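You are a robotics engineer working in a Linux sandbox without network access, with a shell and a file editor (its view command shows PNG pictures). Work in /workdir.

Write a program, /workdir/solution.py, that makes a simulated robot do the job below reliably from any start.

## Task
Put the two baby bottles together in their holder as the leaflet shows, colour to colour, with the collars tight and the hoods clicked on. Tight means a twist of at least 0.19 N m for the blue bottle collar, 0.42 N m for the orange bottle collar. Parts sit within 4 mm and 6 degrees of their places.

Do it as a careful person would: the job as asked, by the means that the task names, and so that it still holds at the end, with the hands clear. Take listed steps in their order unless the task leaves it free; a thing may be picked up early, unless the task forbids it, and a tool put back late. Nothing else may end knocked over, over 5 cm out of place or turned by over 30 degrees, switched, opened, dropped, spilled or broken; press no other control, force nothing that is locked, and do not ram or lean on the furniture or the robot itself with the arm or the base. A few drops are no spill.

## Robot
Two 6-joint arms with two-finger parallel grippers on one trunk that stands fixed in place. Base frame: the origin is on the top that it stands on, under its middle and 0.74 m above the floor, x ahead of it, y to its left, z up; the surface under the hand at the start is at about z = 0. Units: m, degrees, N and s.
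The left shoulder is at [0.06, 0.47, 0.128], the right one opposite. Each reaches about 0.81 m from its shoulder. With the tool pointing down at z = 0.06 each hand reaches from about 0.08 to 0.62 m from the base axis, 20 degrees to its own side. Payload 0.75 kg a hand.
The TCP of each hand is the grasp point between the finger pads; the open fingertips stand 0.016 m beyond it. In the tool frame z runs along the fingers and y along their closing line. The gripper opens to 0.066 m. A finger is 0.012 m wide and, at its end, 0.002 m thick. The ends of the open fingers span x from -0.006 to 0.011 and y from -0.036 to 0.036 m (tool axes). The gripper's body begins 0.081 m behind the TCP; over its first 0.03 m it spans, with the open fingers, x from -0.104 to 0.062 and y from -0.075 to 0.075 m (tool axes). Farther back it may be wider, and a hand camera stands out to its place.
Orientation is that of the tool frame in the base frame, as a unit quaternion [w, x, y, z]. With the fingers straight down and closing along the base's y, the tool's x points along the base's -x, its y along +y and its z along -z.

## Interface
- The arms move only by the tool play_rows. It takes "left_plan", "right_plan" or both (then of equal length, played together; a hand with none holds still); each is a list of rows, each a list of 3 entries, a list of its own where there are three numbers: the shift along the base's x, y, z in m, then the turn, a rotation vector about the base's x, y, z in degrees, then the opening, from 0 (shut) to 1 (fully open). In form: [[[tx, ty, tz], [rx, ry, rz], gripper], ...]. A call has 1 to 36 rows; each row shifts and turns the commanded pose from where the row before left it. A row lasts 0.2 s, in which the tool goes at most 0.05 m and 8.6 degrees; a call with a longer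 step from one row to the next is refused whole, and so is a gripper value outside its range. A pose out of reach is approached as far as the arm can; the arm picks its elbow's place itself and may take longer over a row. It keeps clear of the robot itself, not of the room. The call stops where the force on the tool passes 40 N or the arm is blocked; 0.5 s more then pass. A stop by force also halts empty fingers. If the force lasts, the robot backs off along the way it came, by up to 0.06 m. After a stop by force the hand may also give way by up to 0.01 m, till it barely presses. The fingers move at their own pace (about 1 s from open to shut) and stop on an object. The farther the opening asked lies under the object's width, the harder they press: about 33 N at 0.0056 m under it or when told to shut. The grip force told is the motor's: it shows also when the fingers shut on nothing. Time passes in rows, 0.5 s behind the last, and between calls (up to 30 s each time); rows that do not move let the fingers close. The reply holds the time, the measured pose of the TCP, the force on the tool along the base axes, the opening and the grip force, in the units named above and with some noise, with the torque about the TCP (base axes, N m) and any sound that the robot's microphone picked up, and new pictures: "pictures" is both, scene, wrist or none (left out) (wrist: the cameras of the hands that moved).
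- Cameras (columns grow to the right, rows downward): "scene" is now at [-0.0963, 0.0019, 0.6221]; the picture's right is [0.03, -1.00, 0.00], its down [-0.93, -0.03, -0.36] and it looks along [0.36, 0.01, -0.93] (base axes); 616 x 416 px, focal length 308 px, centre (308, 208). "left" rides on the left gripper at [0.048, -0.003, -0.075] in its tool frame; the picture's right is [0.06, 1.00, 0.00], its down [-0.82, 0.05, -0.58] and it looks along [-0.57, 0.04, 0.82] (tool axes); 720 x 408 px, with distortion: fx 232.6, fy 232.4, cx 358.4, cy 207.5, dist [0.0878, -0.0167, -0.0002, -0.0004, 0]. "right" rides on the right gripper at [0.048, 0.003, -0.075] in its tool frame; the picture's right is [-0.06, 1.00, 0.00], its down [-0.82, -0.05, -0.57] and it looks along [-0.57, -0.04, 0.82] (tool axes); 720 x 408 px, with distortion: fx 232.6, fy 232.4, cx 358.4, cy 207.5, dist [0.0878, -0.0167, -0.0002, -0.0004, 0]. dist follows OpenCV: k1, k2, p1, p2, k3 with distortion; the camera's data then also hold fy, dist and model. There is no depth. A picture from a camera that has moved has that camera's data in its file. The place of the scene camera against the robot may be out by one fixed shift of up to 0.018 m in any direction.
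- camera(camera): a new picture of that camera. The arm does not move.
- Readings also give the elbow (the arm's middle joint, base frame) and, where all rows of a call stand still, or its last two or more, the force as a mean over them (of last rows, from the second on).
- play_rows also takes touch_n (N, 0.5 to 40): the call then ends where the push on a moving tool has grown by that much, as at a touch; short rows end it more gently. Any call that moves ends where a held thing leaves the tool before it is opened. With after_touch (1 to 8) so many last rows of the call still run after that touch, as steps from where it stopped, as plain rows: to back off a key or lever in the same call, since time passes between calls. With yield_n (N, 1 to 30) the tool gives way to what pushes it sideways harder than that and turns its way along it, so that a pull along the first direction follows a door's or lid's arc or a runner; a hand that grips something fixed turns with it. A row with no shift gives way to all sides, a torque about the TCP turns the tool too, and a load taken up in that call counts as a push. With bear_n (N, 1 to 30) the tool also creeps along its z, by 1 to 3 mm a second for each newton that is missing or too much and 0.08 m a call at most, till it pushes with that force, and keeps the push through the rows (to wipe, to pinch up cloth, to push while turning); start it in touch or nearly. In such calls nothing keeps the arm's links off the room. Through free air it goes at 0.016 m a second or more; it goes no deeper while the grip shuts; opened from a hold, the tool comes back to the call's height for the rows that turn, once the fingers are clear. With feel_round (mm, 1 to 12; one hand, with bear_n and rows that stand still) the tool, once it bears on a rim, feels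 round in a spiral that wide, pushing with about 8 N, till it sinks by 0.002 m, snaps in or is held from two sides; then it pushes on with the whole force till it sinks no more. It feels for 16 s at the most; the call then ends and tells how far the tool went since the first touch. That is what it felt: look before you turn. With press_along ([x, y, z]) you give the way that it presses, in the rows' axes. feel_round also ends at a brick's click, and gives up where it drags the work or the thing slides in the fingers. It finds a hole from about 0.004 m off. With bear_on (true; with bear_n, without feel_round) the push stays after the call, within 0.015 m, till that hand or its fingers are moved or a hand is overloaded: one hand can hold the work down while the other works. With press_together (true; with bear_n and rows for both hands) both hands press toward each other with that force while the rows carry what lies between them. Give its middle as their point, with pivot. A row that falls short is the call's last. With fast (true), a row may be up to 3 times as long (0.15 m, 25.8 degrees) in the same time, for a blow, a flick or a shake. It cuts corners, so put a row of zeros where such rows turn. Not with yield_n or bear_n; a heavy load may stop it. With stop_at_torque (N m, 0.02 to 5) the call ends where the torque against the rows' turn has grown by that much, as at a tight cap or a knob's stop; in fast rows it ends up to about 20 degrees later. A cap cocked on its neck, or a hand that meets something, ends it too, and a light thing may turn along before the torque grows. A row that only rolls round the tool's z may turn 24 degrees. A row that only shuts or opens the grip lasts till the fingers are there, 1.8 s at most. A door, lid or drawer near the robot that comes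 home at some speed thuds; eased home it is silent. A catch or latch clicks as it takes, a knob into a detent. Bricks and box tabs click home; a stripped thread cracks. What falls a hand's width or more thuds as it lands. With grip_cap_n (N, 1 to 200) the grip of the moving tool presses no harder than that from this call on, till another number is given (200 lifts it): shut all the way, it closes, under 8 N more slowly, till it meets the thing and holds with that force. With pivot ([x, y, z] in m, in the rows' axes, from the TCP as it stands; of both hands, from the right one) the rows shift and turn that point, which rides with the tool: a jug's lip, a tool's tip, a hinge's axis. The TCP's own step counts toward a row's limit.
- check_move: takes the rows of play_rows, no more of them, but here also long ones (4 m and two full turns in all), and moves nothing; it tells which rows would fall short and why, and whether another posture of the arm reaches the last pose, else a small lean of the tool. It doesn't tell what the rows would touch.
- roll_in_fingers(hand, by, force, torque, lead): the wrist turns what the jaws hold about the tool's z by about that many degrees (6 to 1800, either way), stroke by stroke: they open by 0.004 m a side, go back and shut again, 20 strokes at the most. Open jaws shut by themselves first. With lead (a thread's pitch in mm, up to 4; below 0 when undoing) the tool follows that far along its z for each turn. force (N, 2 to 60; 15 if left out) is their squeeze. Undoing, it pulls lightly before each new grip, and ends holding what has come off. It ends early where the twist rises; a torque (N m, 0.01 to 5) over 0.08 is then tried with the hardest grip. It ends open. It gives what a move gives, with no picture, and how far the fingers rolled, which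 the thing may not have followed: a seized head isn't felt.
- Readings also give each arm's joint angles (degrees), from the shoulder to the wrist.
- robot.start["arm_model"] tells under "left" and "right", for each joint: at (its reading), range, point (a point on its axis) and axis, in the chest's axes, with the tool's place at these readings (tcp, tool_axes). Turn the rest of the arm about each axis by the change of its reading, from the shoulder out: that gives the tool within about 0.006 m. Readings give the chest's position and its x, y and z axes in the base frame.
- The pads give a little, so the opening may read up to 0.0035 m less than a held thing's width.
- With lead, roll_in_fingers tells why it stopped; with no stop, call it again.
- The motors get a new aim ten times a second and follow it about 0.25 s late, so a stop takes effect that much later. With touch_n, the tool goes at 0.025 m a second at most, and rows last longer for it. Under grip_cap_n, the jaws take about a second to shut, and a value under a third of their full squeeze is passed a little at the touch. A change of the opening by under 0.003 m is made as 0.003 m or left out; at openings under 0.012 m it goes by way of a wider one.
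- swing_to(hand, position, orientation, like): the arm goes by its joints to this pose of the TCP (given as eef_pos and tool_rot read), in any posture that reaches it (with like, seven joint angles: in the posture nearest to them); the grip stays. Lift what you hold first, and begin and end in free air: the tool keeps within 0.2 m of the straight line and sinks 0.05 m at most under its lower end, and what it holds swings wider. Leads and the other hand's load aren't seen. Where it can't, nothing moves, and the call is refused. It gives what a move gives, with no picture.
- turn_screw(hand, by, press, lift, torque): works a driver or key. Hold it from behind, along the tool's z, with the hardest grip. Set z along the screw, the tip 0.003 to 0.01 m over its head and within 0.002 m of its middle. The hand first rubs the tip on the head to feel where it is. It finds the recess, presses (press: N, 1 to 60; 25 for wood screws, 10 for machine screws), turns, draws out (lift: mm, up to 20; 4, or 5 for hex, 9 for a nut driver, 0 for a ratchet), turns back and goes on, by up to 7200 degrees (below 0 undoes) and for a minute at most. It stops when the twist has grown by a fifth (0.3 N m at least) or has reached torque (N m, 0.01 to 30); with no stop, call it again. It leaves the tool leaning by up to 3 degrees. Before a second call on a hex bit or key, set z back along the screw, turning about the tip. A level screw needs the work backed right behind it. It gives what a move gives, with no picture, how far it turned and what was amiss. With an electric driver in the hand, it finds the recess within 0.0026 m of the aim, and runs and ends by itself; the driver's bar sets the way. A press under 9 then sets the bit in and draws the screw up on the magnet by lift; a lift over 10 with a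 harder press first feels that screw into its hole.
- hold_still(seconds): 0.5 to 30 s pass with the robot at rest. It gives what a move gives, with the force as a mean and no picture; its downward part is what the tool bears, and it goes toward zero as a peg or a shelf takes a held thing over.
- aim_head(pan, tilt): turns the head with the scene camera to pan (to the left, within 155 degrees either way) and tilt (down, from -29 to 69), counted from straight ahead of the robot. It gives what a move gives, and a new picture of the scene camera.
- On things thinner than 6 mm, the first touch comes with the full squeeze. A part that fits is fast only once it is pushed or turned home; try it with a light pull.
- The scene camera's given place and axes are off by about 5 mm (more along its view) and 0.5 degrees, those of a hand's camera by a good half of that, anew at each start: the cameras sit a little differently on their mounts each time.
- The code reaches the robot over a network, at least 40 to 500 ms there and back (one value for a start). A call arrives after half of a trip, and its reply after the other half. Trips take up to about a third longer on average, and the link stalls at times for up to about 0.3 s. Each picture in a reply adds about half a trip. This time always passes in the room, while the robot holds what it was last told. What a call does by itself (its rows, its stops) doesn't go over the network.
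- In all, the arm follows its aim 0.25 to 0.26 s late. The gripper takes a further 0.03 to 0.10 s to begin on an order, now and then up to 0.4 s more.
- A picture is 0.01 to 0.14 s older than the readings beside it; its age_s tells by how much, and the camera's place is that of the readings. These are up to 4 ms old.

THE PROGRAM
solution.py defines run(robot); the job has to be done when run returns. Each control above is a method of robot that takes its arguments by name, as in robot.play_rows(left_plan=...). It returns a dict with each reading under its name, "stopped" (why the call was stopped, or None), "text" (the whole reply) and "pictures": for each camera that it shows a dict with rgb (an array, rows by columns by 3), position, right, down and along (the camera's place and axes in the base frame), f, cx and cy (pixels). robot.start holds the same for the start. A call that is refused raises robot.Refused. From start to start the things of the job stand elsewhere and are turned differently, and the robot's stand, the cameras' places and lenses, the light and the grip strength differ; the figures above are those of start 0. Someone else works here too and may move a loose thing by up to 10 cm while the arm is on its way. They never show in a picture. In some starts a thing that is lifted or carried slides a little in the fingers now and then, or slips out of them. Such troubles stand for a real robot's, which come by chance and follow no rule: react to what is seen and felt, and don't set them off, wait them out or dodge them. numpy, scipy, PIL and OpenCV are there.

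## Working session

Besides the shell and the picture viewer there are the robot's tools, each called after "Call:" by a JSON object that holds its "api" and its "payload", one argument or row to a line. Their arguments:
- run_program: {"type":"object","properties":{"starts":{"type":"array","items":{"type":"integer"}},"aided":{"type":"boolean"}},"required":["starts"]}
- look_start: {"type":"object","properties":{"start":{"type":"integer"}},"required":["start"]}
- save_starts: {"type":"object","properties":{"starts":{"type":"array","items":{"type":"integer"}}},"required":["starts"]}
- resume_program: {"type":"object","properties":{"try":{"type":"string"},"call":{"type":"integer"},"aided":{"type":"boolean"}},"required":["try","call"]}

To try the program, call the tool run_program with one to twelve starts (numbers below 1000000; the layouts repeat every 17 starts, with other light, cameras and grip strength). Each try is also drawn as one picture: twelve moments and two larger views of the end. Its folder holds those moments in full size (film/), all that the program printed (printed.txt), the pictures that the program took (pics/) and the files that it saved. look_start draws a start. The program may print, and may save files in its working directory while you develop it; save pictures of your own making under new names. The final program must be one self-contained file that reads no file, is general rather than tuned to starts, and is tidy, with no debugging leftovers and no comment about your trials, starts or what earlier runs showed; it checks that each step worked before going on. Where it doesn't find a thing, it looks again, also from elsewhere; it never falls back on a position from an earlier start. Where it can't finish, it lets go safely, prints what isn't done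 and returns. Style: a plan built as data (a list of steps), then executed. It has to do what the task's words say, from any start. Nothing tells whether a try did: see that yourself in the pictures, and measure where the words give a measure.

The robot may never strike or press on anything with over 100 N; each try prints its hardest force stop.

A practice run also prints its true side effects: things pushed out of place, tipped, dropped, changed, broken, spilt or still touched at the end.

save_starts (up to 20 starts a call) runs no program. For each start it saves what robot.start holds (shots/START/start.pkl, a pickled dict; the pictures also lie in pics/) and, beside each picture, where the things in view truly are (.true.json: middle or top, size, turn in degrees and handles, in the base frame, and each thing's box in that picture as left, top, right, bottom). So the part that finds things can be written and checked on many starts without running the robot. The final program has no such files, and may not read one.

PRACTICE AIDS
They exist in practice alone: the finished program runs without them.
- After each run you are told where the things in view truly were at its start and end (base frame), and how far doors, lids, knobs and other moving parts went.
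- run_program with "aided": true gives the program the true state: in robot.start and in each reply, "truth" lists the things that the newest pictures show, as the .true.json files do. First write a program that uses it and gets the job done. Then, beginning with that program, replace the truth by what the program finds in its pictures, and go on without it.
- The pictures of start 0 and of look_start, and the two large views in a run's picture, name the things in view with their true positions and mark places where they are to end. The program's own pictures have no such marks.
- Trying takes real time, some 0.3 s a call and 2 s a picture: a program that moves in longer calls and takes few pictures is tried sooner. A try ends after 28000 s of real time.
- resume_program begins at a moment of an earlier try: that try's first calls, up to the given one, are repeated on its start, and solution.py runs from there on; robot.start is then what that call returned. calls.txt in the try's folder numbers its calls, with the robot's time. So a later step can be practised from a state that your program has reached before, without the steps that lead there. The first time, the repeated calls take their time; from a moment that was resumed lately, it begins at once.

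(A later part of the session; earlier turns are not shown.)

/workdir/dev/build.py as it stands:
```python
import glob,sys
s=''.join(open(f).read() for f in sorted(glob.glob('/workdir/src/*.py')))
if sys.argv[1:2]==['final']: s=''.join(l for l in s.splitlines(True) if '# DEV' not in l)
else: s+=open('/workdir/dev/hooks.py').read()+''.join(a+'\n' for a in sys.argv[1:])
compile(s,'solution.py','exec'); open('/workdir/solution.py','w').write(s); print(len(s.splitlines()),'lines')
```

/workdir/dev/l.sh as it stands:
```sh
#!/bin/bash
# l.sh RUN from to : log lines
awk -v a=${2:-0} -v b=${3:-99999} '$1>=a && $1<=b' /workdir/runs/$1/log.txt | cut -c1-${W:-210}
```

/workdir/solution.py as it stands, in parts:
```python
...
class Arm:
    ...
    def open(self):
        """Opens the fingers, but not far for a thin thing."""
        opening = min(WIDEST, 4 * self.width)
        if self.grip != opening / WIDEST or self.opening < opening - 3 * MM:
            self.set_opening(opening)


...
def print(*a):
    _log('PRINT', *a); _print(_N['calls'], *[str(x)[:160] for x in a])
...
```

```bash
cd /workdir && W=190 dev/l.sh 047_start325 176 300 | grep -v "guess\|settle\| go " | cut -c1-190 | head -90
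```

```text
176 look right n=8 oteat 0.88 [-0.6, -0.4, -0.7] t0.2/0; hring 1.00 [-1.2, -0.0, -0.4] t0.2/0 yaw-0.1; bteat 0.94 [-0.5, -0.6, -0.2] t0.4/0 
177 confirm orange teat [-0.628, 0.175, -0.08] 0.1693
177 STEP 6 fit blue collar pics 46 t 389.3 cpu 27.6
179 look scene n=10 oteat 0.61 
179 offer blue collar 1.724 right pitch 30 goal None 0
183 look right n=2 bcoll 1.00 [-2.0, -1.5, -0.6] t0.0/0 
186 look right n=2 bcoll 0.99 [-2.0, -1.5, -0.6] t0.0/0 
188 closed blue collar 0.0492
197 PRINT Trying to fit the blue collar: the blue collar cannot be put down in this grip
203 look right n=4 bcoll 0.88 [-1.2, -1.5, -0.3] t0.4/0; hold 0.89 [-1.2, 0.1, -0.0] t0.1/0 
206 look right n=4 bcoll 0.89 [-1.0, -1.6, -0.4] t0.3/0; hold 0.87 [-1.3, 0.1, -0.0] t0.1/0 
207 lower -2 left 0.5976 off [0.8, -0.4] 5.4
210 look right n=5 bcoll 0.86 [-1.1, -1.1, -0.5] t0.0/0; hold 0.91 [-1.2, 0.1, 0.0] t0.1/0 
211 STEP 6 fit blue collar pics 52 t 457.9 cpu 29.95
213 look scene n=10 oteat 0.53 
217 look left n=9 bteat 0.96 [-0.6, -0.5, -0.6] t0.2/0 
217 examined blue teat 0.963 [np.float64(0.4), np.float64(0.2)]
218 offer blue collar 0.01272 left pitch 0 goal None 0
222 look left n=1 bcoll 0.88 [-1.3, -0.4, -0.5] t0.0/0 
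225 look left n=1 bcoll 0.95 [-1.4, -0.2, -0.5] t0.0/0 
229 closed blue collar 0.0488
233 look left n=7 bcoll 0.98 [-1.7, 0.9, 1.4] t0.4/1; bteat 0.97 [-0.9, 0.0, -0.5] t0.3/0 
236 look left n=8 bcoll 0.97 [-0.9, 0.4, 1.2] t0.4/0; bteat 0.91 [-1.1, 0.2, -0.5] t0.6/0 
239 look left n=8 bcoll 0.96 [-1.7, 1.0, 0.7] t0.6/1; bteat 0.56 [-1.0, 0.2, -0.4] t0.0/0; oteat 0.92 [-1.4, -0.1, -0.2] t0.2/0; hring 1.00 [-1.8, 0.4, -0.3] t0.3/0 yaw-0.2 
241 lower 2.75 left 2.901 off [1.2, 0.2] 5.4
242 lower -2 left 0.6121 off [0.8, -1.1] 8.2
245 look left n=7 bcoll 0.49 [-1.2, -0.2, -1.7] t0.5/9; bteat 0.09 [-3.0, 2.3, -2.2] t0.1/24; oteat 0.92 [-1.4, -0.0, -0.3] t0.3/0; hring 1.00 [-1.9, 0.5, -0.3] t0.3/0 yaw-0.2 
246 look left n=8 bcoll 0.92 [-1.8, -0.0, 0.5] t8.9/9; bteat 0.09 [-3.0, 2.4, -2.2] t0.1/24; oteat 0.97 [-1.4, 0.1, -0.2] t0.3/0; hring 1.00 [-1.9, 0.6, -0.3] t0.3/0 yaw-0.2; bbott 0.72 [-2.
247 confirm blue collar [-2.1, -0.7, 13.9] 9.17
247 PRINT Trying to fit the blue collar: the blue collar does not sit right
248 STEP 6 fit blue collar pics 61 t 542.6 cpu 34.91
250 look scene n=9 oteat 0.48 
254 look left n=8 bcoll 0.96 [-0.9, -0.7, -0.7] t9.0/9 
254 examined blue collar 0.9565 [np.float64(0.2), np.float64(9.0)]
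255 offer blue collar 2.091 left pitch 0 goal [0.28, 0.1] 0
259 look left n=8 bcoll 0.99 [-1.6, 0.3, 1.0] t9.1/9; bteat 0.45 [-2.1, 0.1, -2.3] t0.4/24; oteat 0.86 [-1.1, 0.4, -0.3] t0.3/0 
262 look left n=8 bcoll 0.90 [-1.8, 0.3, 1.0] t9.2/9; bteat 0.56 [-2.7, -0.3, -2.2] t0.5/24; oteat 0.96 [-1.3, 0.6, -0.3] t0.3/0; hring 0.93 [-1.7, 1.1, -0.3] t0.3/0 yaw-0.2 
267 closed blue collar 0.049
273 look left n=2 bcoll 0.96 [-1.1, 1.4, 0.0] t0.2/0; hold 0.96 [-1.5, 0.4, 0.0] t0.1/0 
276 look left n=1 bcoll 0.97 [-0.9, 1.5, 0.2] t0.2/0 
277 lower -2 left -0.4887 off [-0.261, -0.333] 11.4
280 look left n=1 bcoll 0.97 [-1.2, 1.5, -0.5] t0.0/0 
283 look scene n=10 oteat 0.50 
287 look left n=9 bteat 0.98 [-0.0, -0.3, -1.4] t17.9/22 
287 examined blue teat 0.9848 [np.float64(0.3), np.float64(17.9)]
288 PRINT Trying to fit the blue collar: the blue teat is not in its place
289 STEP 4 fit blue teat pics 71 t 659.1 cpu 56.67
290 look scene n=10 oteat 0.54 
290 offer blue teat 0.3615 left pitch 10 goal None 0
294 look left n=8 bteat 0.93 [-1.1, 0.4, 0.5] t21.5/22; oteat 0.85 [-1.3, 0.1, -0.3] t0.3/0 
297 look left n=6 bteat 1.00 [-1.0, 0.5, 0.6] t22.1/22; hring 1.00 [-1.8, 0.7, -0.3] t0.3/0 yaw-0.2 
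300 closed blue teat 0.0256
```

```bash
cd /workdir; python3 dev/build.py final && awk 'length>120{print FNR": long"}' solution.py; grep -n "#" solution.py | cut -c1-150; grep -n "DEV\|truth\|\.log\b\|open(" solution.py | grep -v "\.open()" ; sed -n 1,30p solution.py; python3 - <<'E'
import ast,re,collections
s=open('/workdir/solution.py').read(); t=ast.parse(s); W=collections.Counter(re.findall(r'\w+',s))
names={n.name for n in ast.walk(t) if isinstance(n,(ast.FunctionDef,ast.ClassDef))}|{n.id for n in ast.walk(t) if isinstance(n,ast.Name)}|{n.attr for n in ast.walk(t) if isinstance(n,ast.Attribute) and isinstance(n.ctx,ast.Store)}|{a.asname or a.name for n in ast.walk(t) if isinstance(n,(ast.Import,ast.ImportFrom)) for a in n.names}
import builtins
print('once:',[n for n in names if W[n]==1 and not hasattr(builtins,n)])
for f in ast.walk(t):
    if isinstance(f,ast.FunctionDef):
        st={n.id for n in ast.walk(f) if isinstance(n,ast.Name) and isinstance(n.ctx,ast.Store)}|{a.arg for a in f.args.args}; ld={n.id for n in ast.walk(f) if isinstance(n,ast.Name) and isinstance(n.ctx,ast.Load)}
        if st-ld-{'_','self'}: print(f.name,st-ld-{'_','self'})
E
```

```text
2003 lines
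30:# ---------------------------------------------------------------- geometry
84:# ---------------------------------------------------------------- shapes
181:# ---------------------------------------------------------------- estimated poses
241:# ---------------------------------------------------------------- vision
408:        seen *= ramp(area, 0, 0.2 * np.prod(high - low))  # a sliver tells little
489:    sums -= np.outer(sums[7], sums[7]) / (sums[7, 7] + 2)  # all edges may lie a little in or out
540:# ---------------------------------------------------------------- arms
825:# ---------------------------------------------------------------- the room
927:    # looking
1079:    # getting about
1138:            arm.aim_sure = False  # the small errors of relative rows add up
1141:# ---------------------------------------------------------------- parts and grips
1160:    on: str             # the thing that it sits on
1161:    seat: np.ndarray    # its final place on that
1162:    rest: float         # how high over its seat it lies when only laid on
1163:    entry: float        # how high over its seat it begins to go on
1164:    clear: float        # how high over its seat it is free to move sideways
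1165:    grip: float         # the height on it where the fingers take it from above
1166:    waist: float        # the height on it where they take it from the side
1167:    width: float        # the opening of the fingers on it
1168:    tipping: float      # a tilt from which it falls back upright
1170:    twist: float        # the twist that makes it tight, in N m
1257:# ---------------------------------------------------------------- the job
1296:    # finding
1463:    # choosing a way
1506:        blind = 20 * bool(thing.parent and part.twist)  # a collar that is laid on anew hides the teat
1525:    # taking and putting
1692:    # turning
1829:        lag = 55 if self.things['handle ring'].parent is bottle else 5  # seconds; a ring under it yields only slowly
1853:    # pressing
1885:    # ending
1964:# ---------------------------------------------------------------- the plan
818:    def open(self):
"""Puts two baby bottles together in their holder.

The outlines of known shapes are fitted to the pictures. One Kalman filter holds
the poses of all things together with the errors of the joints and the camera
mounts, so every picture also calibrates the arm that took it. PLAN, at the end,
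lists the steps. Units: metres, radians and newtons; shapes are given in mm.
"""
import itertools
from collections import Counter, namedtuple
from contextlib import suppress
from dataclasses import dataclass
from functools import cached_property

import cv2
import numpy as np
from scipy.linalg import block_diag
from scipy.spatial import cKDTree
from scipy.spatial.transform import Rotation

MM = 0.001
DEG = np.pi / 180
X, Y, Z = np.eye(3)
inv, norm = np.linalg.inv, np.linalg.norm


class Trouble(Exception):
    """A step did not work out."""


# ---------------------------------------------------------------- geometry
once: []
```

Call:
{"api": "run_program", "payload": {
  "starts": [200,201,202,203,204,205,206,207,208,209,210,211],
  "aided": false
}}

```text
start 200: the program ran to its end; ended at 1317 s after 616 calls; force stops 0; side effects: none; picture: runs/048_start200/film.png
truly, at the start (base frame, m): bottle holder middle [0.188, 0.126, 0.015], turned -101.0 degrees; blue baby bottle middle [0.282, 0.323, 0.058], turned 164.0 degrees; bottle teat middle [0.251, 0.477, 0.021], turned -114.0 degrees; orange baby bottle middle [0.267, -0.058, 0.058], turned -155.0 degrees; bottle teat middle [0.306, 0.134, 0.021], turned 98.0 degrees; orange handle ring middle [0.342, -0.216, 0.025], turned 3.0 degrees; blue bottle collar middle [0.164, -0.179, 0.009], turned 27.0 degrees; blue bottle hood middle [0.172, 0.327, 0.022], turned 149.0 degrees; orange bottle collar middle [0.043, 0.133, 0.009], turned 94.0 degrees; orange bottle hood middle [0.156, -0.308, 0.022], turned -149.0 degrees; leaflet middle [0.47, 0.15, 0.133], turned -85.0 degrees; mug middle [0.53, 0.62, 0.048], turned -50.0 degrees
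truly, at the end (base frame, m): bottle holder middle [0.189, 0.125, 0.015], turned -101.0 degrees; blue baby bottle middle [0.201, 0.183, 0.064], turned 71.0 degrees; orange baby bottle middle [0.178, 0.066, 0.064], turned -138.0 degrees; orange handle ring middle [0.178, 0.065, 0.085], turned 79.0 degrees; blue bottle collar middle [0.201, 0.183, 0.119], turned -20.0 degrees; blue bottle hood middle [0.201, 0.183, 0.143], turned 123.0 degrees; orange bottle collar middle [0.178, 0.066, 0.118], turned 77.0 degrees; orange bottle hood middle [0.178, 0.066, 0.143], turned -115.0 degrees; mug middle [0.53, 0.62, 0.048], turned -50.0 degrees; leaflet middle [0.47, 0.15, 0.133], turned -85.0 degrees
Both bottles are put together.

start 201: the program ran to its end; ended at 1354 s after 627 calls; force stops 0; side effects: none; picture: runs/048_start201/film.png
truly, at the start (base frame, m): bottle holder middle [0.172, -0.001, 0.015], turned -99.0 degrees; blue baby bottle middle [0.239, 0.184, 0.058], turned -174.0 degrees; bottle teat middle [0.316, 0.221, 0.021], turned 4.0 degrees; orange baby bottle middle [0.291, -0.165, 0.058], turned 78.0 degrees; bottle teat middle [0.092, -0.331, 0.021], turned -75.0 degrees; orange handle ring middle [0.321, -0.286, 0.025], turned 41.0 degrees; blue bottle collar middle [0.004, -0.229, 0.009], turned 26.0 degrees; blue bottle hood middle [0.226, 0.314, 0.022], turned -100.0 degrees; orange bottle collar middle [0.015, 0.19, 0.009], turned -159.0 degrees; orange bottle hood middle [0.213, -0.302, 0.022], turned -180.0 degrees; leaflet middle [0.487, 0.016, 0.133], turned -84.0 degrees
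truly, at the end (base frame, m): bottle holder middle [0.173, -0.001, 0.015], turned -99.0 degrees; blue baby bottle middle [0.184, 0.059, 0.064], turned 100.0 degrees; orange baby bottle middle [0.164, -0.059, 0.064], turned 99.0 degrees; bottle teat middle [0.164, -0.059, 0.137], turned -89.0 degrees; orange handle ring middle [0.164, -0.059, 0.085], turned 81.0 degrees; blue bottle collar middle [0.184, 0.059, 0.119], turned -68.0 degrees; blue bottle hood middle [0.184, 0.059, 0.143], turned -123.0 degrees; orange bottle collar middle [0.164, -0.059, 0.118], turned -156.0 degrees; orange bottle hood middle [0.164, -0.059, 0.143], turned -145.0 degrees; mug middle [0.53, 0.52, 0.048], turned -50.0 degrees
Both bottles are put together.

start 202: the program ran to its end; ended at 1333 s after 660 calls; force stops 0; side effects: none; picture: runs/048_start202/film.png
truly, at the start (base frame, m): bottle holder middle [0.203, -0.032, 0.015], turned -91.0 degrees; blue baby bottle middle [0.249, 0.151, 0.058], turned -33.0 degrees; bottle teat middle [0.039, 0.138, 0.021], turned -31.0 degrees; orange baby bottle middle [0.321, -0.234, 0.058], turned 3.0 degrees; bottle teat middle [0.225, -0.233, 0.021], turned 25.0 degrees; orange handle ring middle [0.344, -0.375, 0.025], turned 114.0 degrees; blue bottle collar middle [0.083, -0.089, 0.009], turned 25.0 degrees; blue bottle hood middle [0.239, 0.261, 0.022], turned -51.0 degrees; orange bottle collar middle [0.142, 0.258, 0.009], turned -120.0 degrees; orange bottle hood middle [0.179, -0.321, 0.022], turned -100.0 degrees; leaflet middle [0.475, 0.079, 0.133], turned -101.0 degrees; mug middle [0.53, 0.52, 0.048], turned -50.0 degrees
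truly, at the end (base frame, m): bottle holder middle [0.204, -0.035, 0.015], turned -91.0 degrees; blue baby bottle middle [0.205, 0.025, 0.064], turned -131.0 degrees; orange baby bottle middle [0.203, -0.096, 0.064], turned 27.0 degrees; bottle teat middle [0.203, -0.096, 0.137], turned 11.0 degrees; orange handle ring middle [0.203, -0.097, 0.085], turned -94.0 degrees; blue bottle collar middle [0.205, 0.025, 0.119], turned -61.0 degrees; blue bottle hood middle [0.205, 0.025, 0.143], turned -85.0 degrees; orange bottle collar middle [0.203, -0.096, 0.118], turned -143.0 degrees; orange bottle hood middle [0.203, -0.096, 0.143], turned -87.0 degrees; mug middle [0.53, 0.52, 0.048], turned -50.0 degrees; leaflet middle [0.475, 0.079, 0.133], turned -101.0 degrees
Both bottles are put together.

start 203: the program ran to its end; ended at 1506 s after 667 calls; force stops 0; side effects: none; picture: runs/048_start203/film.png
truly, at the start (base frame, m): bottle holder middle [0.25, 0.058, 0.015], turned 58.0 degrees; blue baby bottle middle [0.055, 0.118, 0.058], turned -68.0 degrees; bottle teat middle [0.045, 0.315, 0.021], turned 16.0 degrees; orange baby bottle middle [0.034, -0.224, 0.058], turned 55.0 degrees; bottle teat middle [0.286, -0.257, 0.021], turned -8.0 degrees; orange handle ring middle [0.281, -0.14, 0.025], turned -179.0 degrees; blue bottle collar middle [0.204, -0.297, 0.009], turned -22.0 degrees; blue bottle hood middle [0.144, 0.304, 0.022], turned -176.0 degrees; orange bottle collar middle [0.07, 0.201, 0.009], turned -71.0 degrees; orange bottle hood middle [0.271, -0.384, 0.022], turned -80.0 degrees; leaflet middle [0.47, -0.055, 0.133], turned -92.0 degrees
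truly, at the end (base frame, m): bottle holder middle [0.25, 0.06, 0.015], turned 58.0 degrees; blue baby bottle middle [0.281, 0.111, 0.064], turned -95.0 degrees; orange baby bottle middle [0.218, 0.01, 0.064], turned 39.0 degrees; orange handle ring middle [0.218, 0.01, 0.085], turned -123.0 degrees; blue bottle collar middle [0.281, 0.111, 0.119], turned 87.0 degrees; blue bottle hood middle [0.281, 0.111, 0.143], turned -179.0 degrees; orange bottle collar middle [0.218, 0.01, 0.118], turned -76.0 degrees; orange bottle hood middle [0.218, 0.01, 0.143], turned -35.0 degrees; mug middle [0.53, 0.52, 0.048], turned -50.0 degrees; leaflet middle [0.47, -0.055, 0.133], turned -92.0 degrees
Both bottles are put together.

start 204: the program ran to its end; ended at 1344 s after 634 calls; force stops 0; side effects: none; picture: runs/048_start204/film.png
truly, at the start (base frame, m): bottle holder middle [0.133, -0.049, 0.015], turned -91.0 degrees; blue baby bottle middle [0.117, 0.133, 0.058], turned 179.0 degrees; bottle teat middle [0.097, 0.241, 0.021], turned 99.0 degrees; orange baby bottle middle [0.24, -0.238, 0.058], turned 61.0 degrees; bottle teat middle [0.014, -0.147, 0.021], turned 0.0 degrees; orange handle ring middle [0.157, -0.336, 0.025], turned -180.0 degrees; blue bottle collar middle [0.245, -0.15, 0.009], turned -111.0 degrees; blue bottle hood middle [0.247, 0.182, 0.022], turned 15.0 degrees; orange bottle collar middle [0.151, 0.319, 0.009], turned -113.0 degrees; orange bottle hood middle [-0.003, -0.253, 0.022], turned 128.0 degrees; leaflet middle [0.405, -0.119, 0.133], turned -88.0 degrees; mug middle [0.48, 0.47, 0.048], turned -50.0 degrees
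truly, at the end (base frame, m): bottle holder middle [0.134, -0.048, 0.015], turned -91.0 degrees; blue baby bottle middle [0.135, 0.013, 0.064], turned 109.0 degrees; orange baby bottle middle [0.133, -0.109, 0.064], turned 88.0 degrees; bottle teat middle [0.134, -0.108, 0.137], turned -64.0 degrees; orange handle ring middle [0.133, -0.108, 0.085], turned -91.0 degrees; blue bottle collar middle [0.135, 0.013, 0.119], turned -138.0 degrees; blue bottle hood middle [0.135, 0.013, 0.143], turned 3.0 degrees; orange bottle collar middle [0.133, -0.109, 0.118], turned 77.0 degrees; orange bottle hood middle [0.133, -0.109, 0.143], turned 96.0 degrees; mug middle [0.48, 0.47, 0.048], turned -50.0 degrees; leaflet middle [0.405, -0.119, 0.133], turned -88.0 degrees
Both bottles are put together.

start 205: the program ran to its end; ended at 1333 s after 632 calls; force stops 0; side effects: none; picture: runs/048_start205/film.png
truly, at the start (base frame, m): bottle holder middle [0.188, -0.098, 0.015], turned -89.0 degrees; blue baby bottle middle [0.07, 0.126, 0.058], turned 123.0 degrees; bottle teat middle [0.064, 0.237, 0.021], turned -154.0 degrees; orange baby bottle middle [0.309, -0.204, 0.058], turned -161.0 degrees; bottle teat middle [0.075, -0.242, 0.021], turned -31.0 degrees; orange handle ring middle [0.246, -0.494, 0.025], turned 132.0 degrees; blue bottle collar middle [0.119, -0.329, 0.009], turned -84.0 degrees; blue bottle hood middle [0.208, 0.282, 0.022], turned 79.0 degrees; orange bottle collar middle [0.296, 0.14, 0.009], turned -34.0 degrees; orange bottle hood middle [0.333, -0.29, 0.022], turned -177.0 degrees; mug middle [0.53, 0.42, 0.048], turned -50.0 degrees; leaflet middle [0.487, -0.166, 0.133], turned -92.0 degrees
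truly, at the end (base frame, m): bottle holder middle [0.186, -0.099, 0.015], turned -90.0 degrees; blue baby bottle middle [0.186, -0.04, 0.064], turned 59.0 degrees; orange baby bottle middle [0.185, -0.16, 0.064], turned -135.0 degrees; bottle teat middle [0.185, -0.159, 0.137], turned -60.0 degrees; orange handle ring middle [0.186, -0.16, 0.085], turned -91.0 degrees; blue bottle collar middle [0.186, -0.04, 0.119], turned -177.0 degrees; blue bottle hood middle [0.186, -0.04, 0.143], turned 63.0 degrees; orange bottle collar middle [0.185, -0.16, 0.118], turned -44.0 degrees; orange bottle hood middle [0.185, -0.16, 0.143], turned -133.0 degrees; mug middle [0.53, 0.42, 0.048], turned -50.0 degrees; leaflet middle [0.487, -0.166, 0.133], turned -92.0 degrees
Trying to fit the orange teat: the orange teat has moved
Both bottles are put together.

start 206: the program ran to its end; ended at 1337 s after 659 calls; force stops 0; side effects: none; picture: runs/048_start206/film.png
truly, at the start (base frame, m): bottle holder middle [0.158, 0.047, 0.015], turned 99.0 degrees; blue baby bottle middle [0.024, 0.12, 0.058], turned 76.0 degrees; bottle teat middle [0.276, 0.097, 0.021], turned -133.0 degrees; orange baby bottle middle [0.041, -0.168, 0.058], turned 0.0 degrees; bottle teat middle [0.238, -0.211, 0.021], turned -121.0 degrees; orange handle ring middle [0.43, -0.283, 0.025], turned 179.0 degrees; blue bottle collar middle [-0.007, -0.322, 0.009], turned -41.0 degrees; blue bottle hood middle [0.212, 0.222, 0.022], turned -106.0 degrees; orange bottle collar middle [0.272, 0.332, 0.009], turned 72.0 degrees; orange bottle hood middle [0.123, -0.337, 0.022], turned -132.0 degrees; leaflet middle [0.461, 0.058, 0.133], turned -93.0 degrees; mug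 middle [0.53, 0.52, 0.048], turned -50.0 degrees
truly, at the end (base frame, m): bottle holder middle [0.159, 0.046, 0.015], turned 99.0 degrees; blue baby bottle middle [0.15, 0.104, 0.064], turned 12.0 degrees; orange baby bottle middle [0.168, -0.015, 0.064], turned -6.0 degrees; orange handle ring middle [0.169, -0.015, 0.085], turned -82.0 degrees; blue bottle collar middle [0.15, 0.104, 0.119], turned -29.0 degrees; blue bottle hood middle [0.15, 0.104, 0.143], turned -128.0 degrees; orange bottle collar middle [0.168, -0.015, 0.118], turned 1.0 degrees; orange bottle hood middle [0.168, -0.015, 0.143], turned -50.0 degrees; mug middle [0.53, 0.52, 0.048], turned -50.0 degrees; leaflet middle [0.461, 0.058, 0.133], turned -93.0 degrees
Trying to fit the blue collar: the blue collar cannot be put down in this grip
Both bottles are put together.

start 207: the program ran to its end; ended at 1331 s after 676 calls; force stops 0; side effects: none; picture: runs/048_start207/film.png
truly, at the start (base frame, m): bottle holder middle [0.175, -0.029, 0.015], turned 102.0 degrees; blue baby bottle middle [0.077, 0.231, 0.058], turned -172.0 degrees; bottle teat middle [0.323, 0.273, 0.021], turned -180.0 degrees; orange baby bottle middle [0.315, -0.087, 0.058], turned 165.0 degrees; bottle teat middle [0.208, 0.135, 0.021], turned -7.0 degrees; orange handle ring middle [0.218, -0.243, 0.025], turned 173.0 degrees; blue bottle collar middle [0.22, -0.464, 0.009], turned -30.0 degrees; blue bottle hood middle [0.24, 0.274, 0.022], turned 40.0 degrees; orange bottle collar middle [0.311, 0.102, 0.009], turned 94.0 degrees; orange bottle hood middle [0.063, -0.21, 0.022], turned 36.0 degrees; leaflet middle [0.491, -0.05, 0.133], turned -97.0 degrees
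truly, at the end (base frame, m): bottle holder middle [0.174, -0.028, 0.015], turned 101.0 degrees; blue baby bottle middle [0.162, 0.031, 0.064], turned 119.0 degrees; orange baby bottle middle [0.185, -0.087, 0.064], turned 174.0 degrees; bottle teat middle [0.186, -0.087, 0.137], turned -44.0 degrees; orange handle ring middle [0.185, -0.087, 0.085], turned -79.0 degrees; blue bottle collar middle [0.162, 0.031, 0.119], turned -161.0 degrees; blue bottle hood middle [0.162, 0.031, 0.143], turned 6.0 degrees; orange bottle collar middle [0.185, -0.087, 0.118], turned 56.0 degrees; orange bottle hood middle [0.185, -0.087, 0.143], turned 18.0 degrees; mug middle [0.53, 0.52, 0.048], turned -50.0 degrees
Trying to fit the handle ring: the handle ring has moved
Both bottles are put together.

start 208: the program ran to its end; ended at 1473 s after 700 calls; force stops 0; side effects: none; picture: runs/048_start208/film.png
truly, at the start (base frame, m): bottle holder middle [0.185, 0.138, 0.015], turned -86.0 degrees; blue baby bottle middle [0.292, -0.033, 0.058], turned 179.0 degrees; bottle teat middle [0.209, 0.512, 0.021], turned -112.0 degrees; orange baby bottle middle [0.15, -0.247, 0.058], turned -159.0 degrees; bottle teat middle [0.091, -0.006, 0.021], turned -169.0 degrees; orange handle ring middle [-0.011, -0.218, 0.025], turned -105.0 degrees; blue bottle collar middle [0.272, -0.197, 0.009], turned 49.0 degrees; blue bottle hood middle [0.295, 0.242, 0.022], turned 37.0 degrees; orange bottle collar middle [0.286, 0.354, 0.009], turned -19.0 degrees; orange bottle hood middle [0.085, -0.118, 0.022], turned -115.0 degrees; mug middle [0.53, 0.62, 0.048], turned -50.0 degrees
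truly, at the end (base frame, m): bottle holder middle [0.186, 0.137, 0.015], turned -87.0 degrees; blue baby bottle middle [0.184, 0.197, 0.064], turned 106.0 degrees; orange baby bottle middle [0.19, 0.076, 0.064], turned -140.0 degrees; orange handle ring middle [0.189, 0.076, 0.085], turned -86.0 degrees; blue bottle collar middle [0.184, 0.197, 0.119], turned -22.0 degrees; blue bottle hood middle [0.184, 0.197, 0.143], turned 11.0 degrees; orange bottle collar middle [0.19, 0.076, 0.118], turned -70.0 degrees; orange bottle hood middle [0.19, 0.076, 0.143], turned -99.0 degrees; mug middle [0.53, 0.62, 0.048], turned -50.0 degrees
Both bottles are put together.

start 209: the program ran to its end; ended at 1367 s after 659 calls; force stops 0; side effects: none; picture: runs/048_start209/film.png
truly, at the start (base frame, m): bottle holder middle [0.174, -0.012, 0.015], turned -85.0 degrees; blue baby bottle middle [0.042, 0.118, 0.058], turned 82.0 degrees; bottle teat middle [0.282, -0.044, 0.021], turned 91.0 degrees; orange baby bottle middle [0.282, 0.072, 0.058], turned -6.0 degrees; bottle teat middle [0.075, -0.126, 0.021], turned 15.0 degrees; orange handle ring middle [0.161, -0.219, 0.025], turned -108.0 degrees; blue bottle collar middle [0.031, -0.334, 0.009], turned 180.0 degrees; blue bottle hood middle [0.256, 0.179, 0.022], turned -167.0 degrees; orange bottle collar middle [0.157, 0.25, 0.009], turned -148.0 degrees; orange bottle hood middle [0.256, -0.3, 0.022], turned 130.0 degrees; leaflet middle [0.446, 0.024, 0.133], turned -89.0 degrees
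truly, at the end (base frame, m): bottle holder middle [0.175, -0.012, 0.015], turned -85.0 degrees; blue baby bottle middle [0.171, 0.049, 0.064], turned 32.0 degrees; orange baby bottle middle [0.181, -0.071, 0.064], turned -18.0 degrees; bottle teat middle [0.181, -0.071, 0.137], turned 6.0 degrees; orange handle ring middle [0.181, -0.071, 0.085], turned -86.0 degrees; blue bottle collar middle [0.171, 0.049, 0.119], turned -127.0 degrees; blue bottle hood middle [0.171, 0.049, 0.143], turned -179.0 degrees; orange bottle collar middle [0.181, -0.071, 0.118], turned -178.0 degrees; orange bottle hood middle [0.181, -0.071, 0.143], turned 166.0 degrees; mug middle [0.53, 0.52, 0.048], turned -50.0 degrees
Both bottles are put together.

start 210: the program ran to its end; ended at 1491 s after 728 calls; force stops 0; side effects: none; picture: runs/048_start210/film.png
truly, at the start (base frame, m): bottle holder middle [0.193, 0.08, 0.015], turned 72.0 degrees; blue baby bottle middle [0.258, 0.386, 0.058], turned 55.0 degrees; bottle teat middle [0.038, 0.21, 0.021], turned -57.0 degrees; orange baby bottle middle [0.322, -0.084, 0.058], turned 103.0 degrees; bottle teat middle [0.058, -0.173, 0.021], turned -170.0 degrees; orange handle ring middle [0.221, -0.435, 0.025], turned -127.0 degrees; blue bottle collar middle [0.038, -0.281, 0.009], turned 71.0 degrees; blue bottle hood middle [0.137, 0.299, 0.022], turned -37.0 degrees; orange bottle collar middle [0.244, 0.275, 0.009], turned -22.0 degrees; orange bottle hood middle [0.181, -0.138, 0.022], turned -61.0 degrees; leaflet middle [0.488, -0.024, 0.133], turned -93.0 degrees; mug middle [0.53, 0.52, 0.048], turned -50.0 degrees
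truly, at the end (base frame, m): bottle holder middle [0.194, 0.08, 0.015], turned 72.0 degrees; blue baby bottle middle [0.211, 0.137, 0.064], turned -25.0 degrees; orange baby bottle middle [0.177, 0.023, 0.064], turned 119.0 degrees; orange handle ring middle [0.177, 0.023, 0.085], turned 72.0 degrees; blue bottle collar middle [0.211, 0.137, 0.119], turned -141.0 degrees; blue bottle hood middle [0.211, 0.137, 0.143], turned -40.0 degrees; orange bottle collar middle [0.177, 0.023, 0.118], turned -69.0 degrees; orange bottle hood middle [0.177, 0.023, 0.143], turned -69.0 degrees; mug middle [0.53, 0.52, 0.048], turned -50.0 degrees
Trying to fit the handle ring: the handle ring is not where it was
Both bottles are put together.

start 211: the program ran to its end; ended at 1289 s after 654 calls; force stops 0; side effects: none; picture: runs/048_start211/film.png
truly, at the start (base frame, m): bottle holder middle [0.164, 0.094, 0.015], turned -99.0 degrees; blue baby bottle middle [0.209, 0.482, 0.058], turned 166.0 degrees; bottle teat middle [0.165, 0.289, 0.021], turned 14.0 degrees; orange baby bottle middle [0.292, -0.058, 0.058], turned 18.0 degrees; bottle teat middle [0.006, -0.184, 0.021], turned -115.0 degrees; orange handle ring middle [0.108, -0.094, 0.025], turned 159.0 degrees; blue bottle collar middle [0.146, -0.188, 0.009], turned 20.0 degrees; blue bottle hood middle [0.302, 0.329, 0.022], turned 164.0 degrees; orange bottle collar middle [0.296, 0.078, 0.009], turned -179.0 degrees; orange bottle hood middle [0.037, -0.295, 0.022], turned -22.0 degrees; leaflet middle [0.461, 0.046, 0.133], turned -93.0 degrees
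truly, at the end (base frame, m): bottle holder middle [0.165, 0.094, 0.015], turned -99.0 degrees; blue baby bottle middle [0.175, 0.152, 0.064], turned 22.0 degrees; orange baby bottle middle [0.156, 0.034, 0.064], turned 38.0 degrees; orange handle ring middle [0.157, 0.034, 0.085], turned 81.0 degrees; blue bottle collar middle [0.175, 0.152, 0.119], turned -36.0 degrees; blue bottle hood middle [0.175, 0.152, 0.143], turned 124.0 degrees; orange bottle collar middle [0.156, 0.034, 0.118], turned 154.0 degrees; orange bottle hood middle [0.156, 0.034, 0.143], turned -63.0 degrees; mug middle [0.53, 0.62, 0.048], turned -50.0 degrees
Both bottles are put together.
```

```bash
cd /workdir && cmp solution.py runs/048_start200/solution.py && cp solution.py tmp/final_048.py; grep -l -i "heard\|thud" runs/048_start2*/calls.txt | head -3; sed -n 1,4p runs/048_start210/calls.txt | cut -c1-200; ls runs/048_start210/film; python3 -c "
from PIL import Image; print(Image.open('/workdir/runs/048_start202/film.png').size)"
```

```text
1 0.1 s camera
2 1.3 s swing_to
3 5.0 s play_rows
4 5.9 s swing_to
00_0s.png
01_58s.png
02_103s.png
03_199s.png
04_374s.png
05_539s.png
06_641s.png
07_854s.png
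08_1090s.png
09_1289s.png
10_1363s.png
11_1491s.png
(1280, 1000)
```

View /workdir/runs/048_start202/film.png

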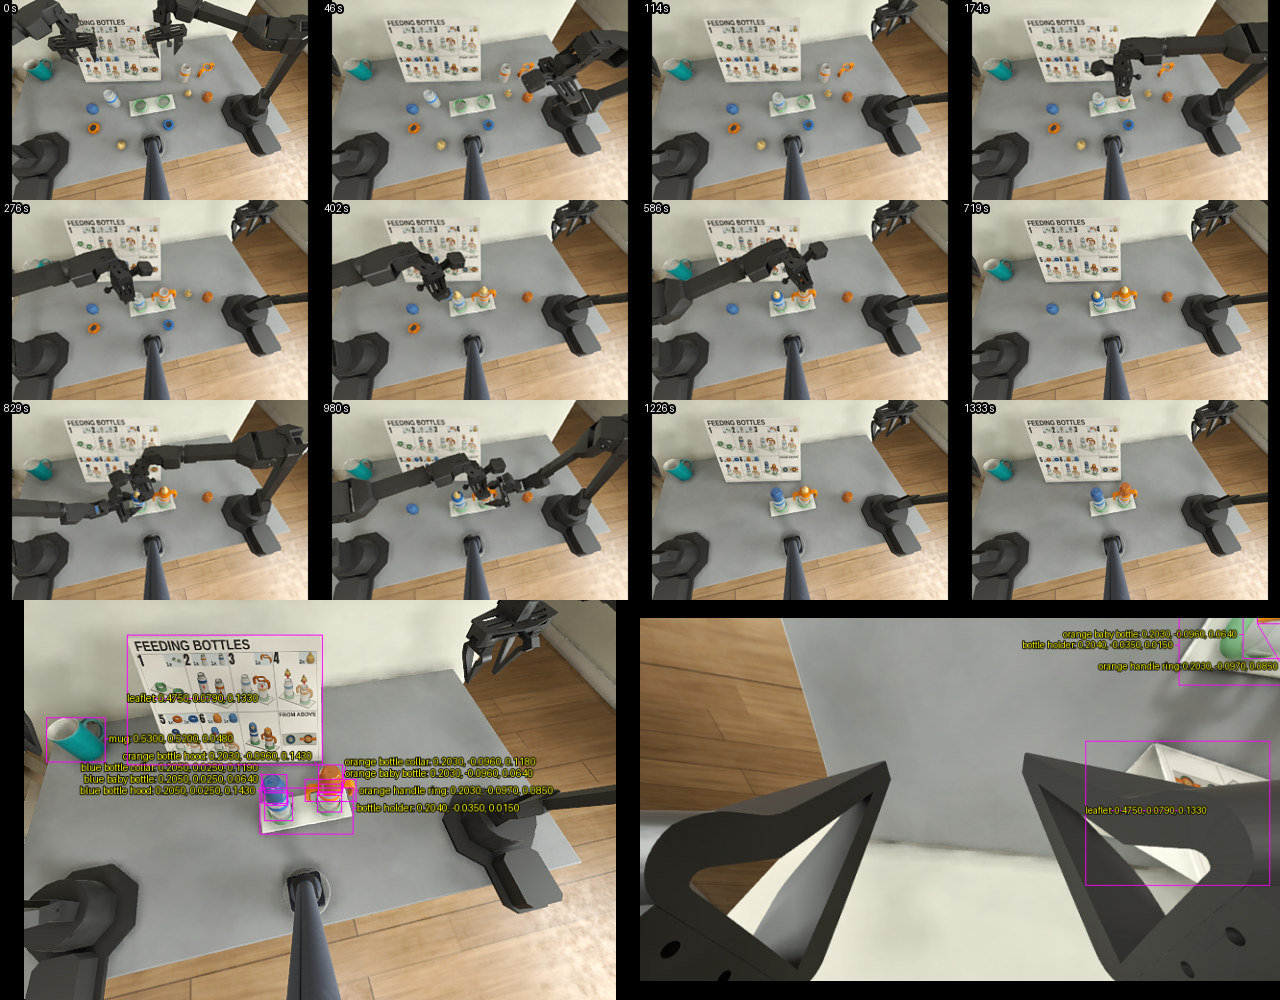

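View /workdir/runs/048_start210/film.png

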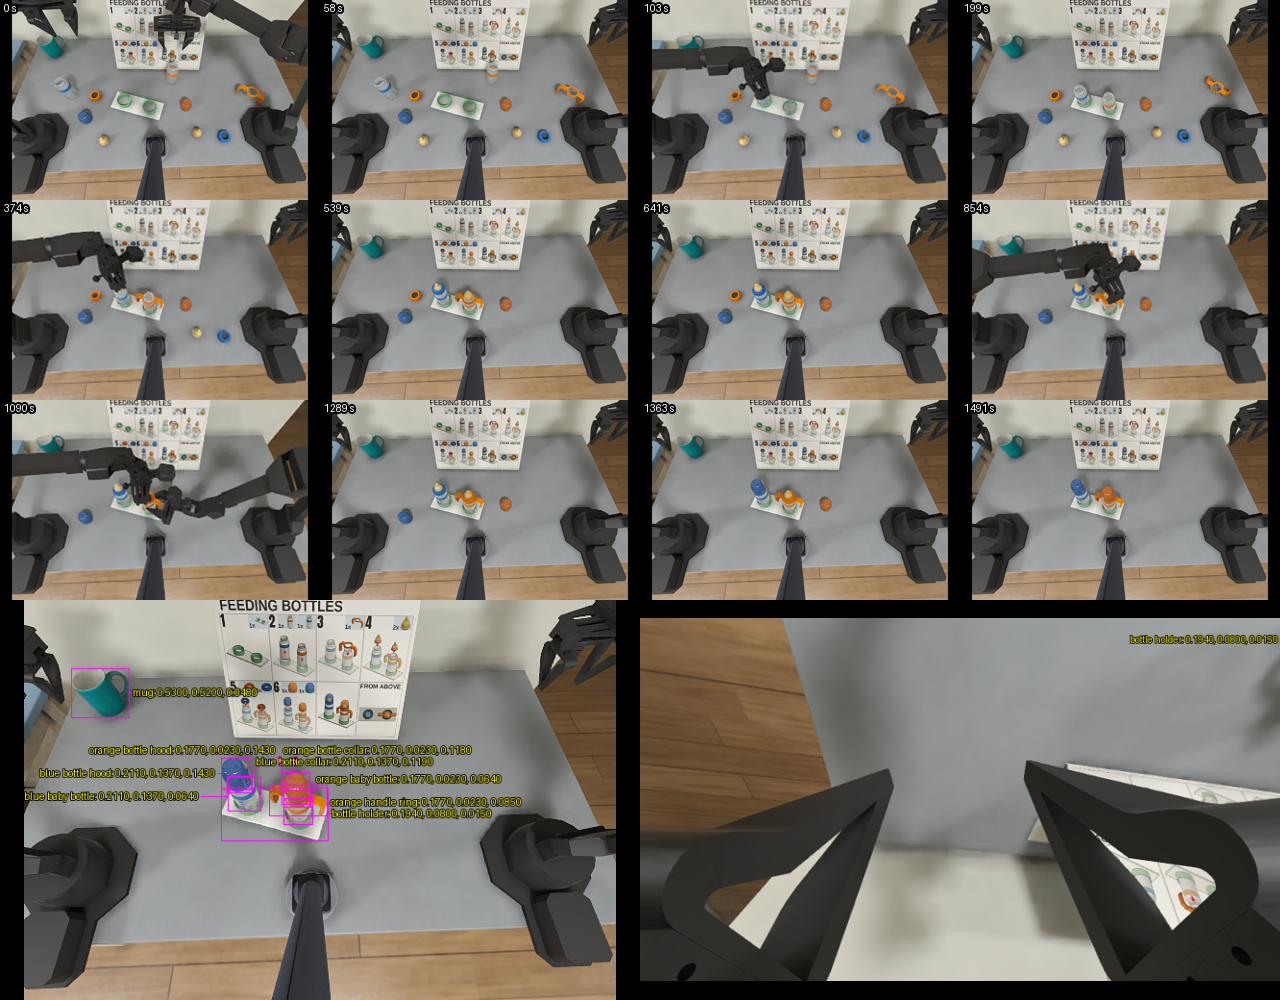

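```bash
cd /workdir && ls runs/048_start210/pics | grep png | sed -n 20,50p | tr '\n' ' '; cat dev/mont.py | head -20
```

```text
057_left.png 070_left.png 074_scene.png 079_right.png 084_right.png 091_right.png 094_right.png 097_right.png 110_right.png 114_scene.png 119_right.png 120_right.png 125_scene.png 129_right.png 136_right.png 140_right.png 150_right.png 153_right.png 158_right.png 166_scene.png 170_left.png 173_left.png 180_left.png 183_left.png 187_left.png 193_left.png 197_scene.png 201_left.png 204_left.png 211_left.png 214_left.png import sys
from PIL import Image, ImageDraw
def mont(files,out,cols=2,scale=1,crop=None):
    ims=[]
    for f in files:
        im=Image.open(f).convert('RGB')
        if crop: im=im.crop(crop)
        if scale!=1: im=im.resize((int(im.width*scale),int(im.height*scale)),Image.LANCZOS)
        ImageDraw.Draw(im).text((3,3),'/'.join(f.split('/')[-3:]),fill=(255,255,0))
        ims.append(im)
    w=max(i.width for i in ims);h=max(i.height for i in ims)
    M=Image.new('RGB',(w*min(cols,len(ims)),h*((len(ims)+cols-1)//cols)))
    for k,i in enumerate(ims): M.paste(i,((k%cols)*w,(k//cols)*h))
    M.save(out)
if __name__=='__main__':
    import argparse
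    a=argparse.ArgumentParser();a.add_argument('files',nargs='+');a.add_argument('-o',default='tmp/m.png');a.add_argument('-c',type=int,default=2);a.add_argument('-s',type=float,default=1);a.add_argument('-k',default=None)
    a=a.parse_args()
    mont(a.files,a.o,a.c,a.s,tuple(map(int,a.k.split(','))) if a.k else None)
```

```bash
cd /workdir && rm -f tmp/m.png; P=runs/048_start210/pics; python3 dev/mont.py $P/114_scene.png $P/119_right.png $P/125_scene.png $P/129_right.png -s 0.7
```

```text
(no output)
```

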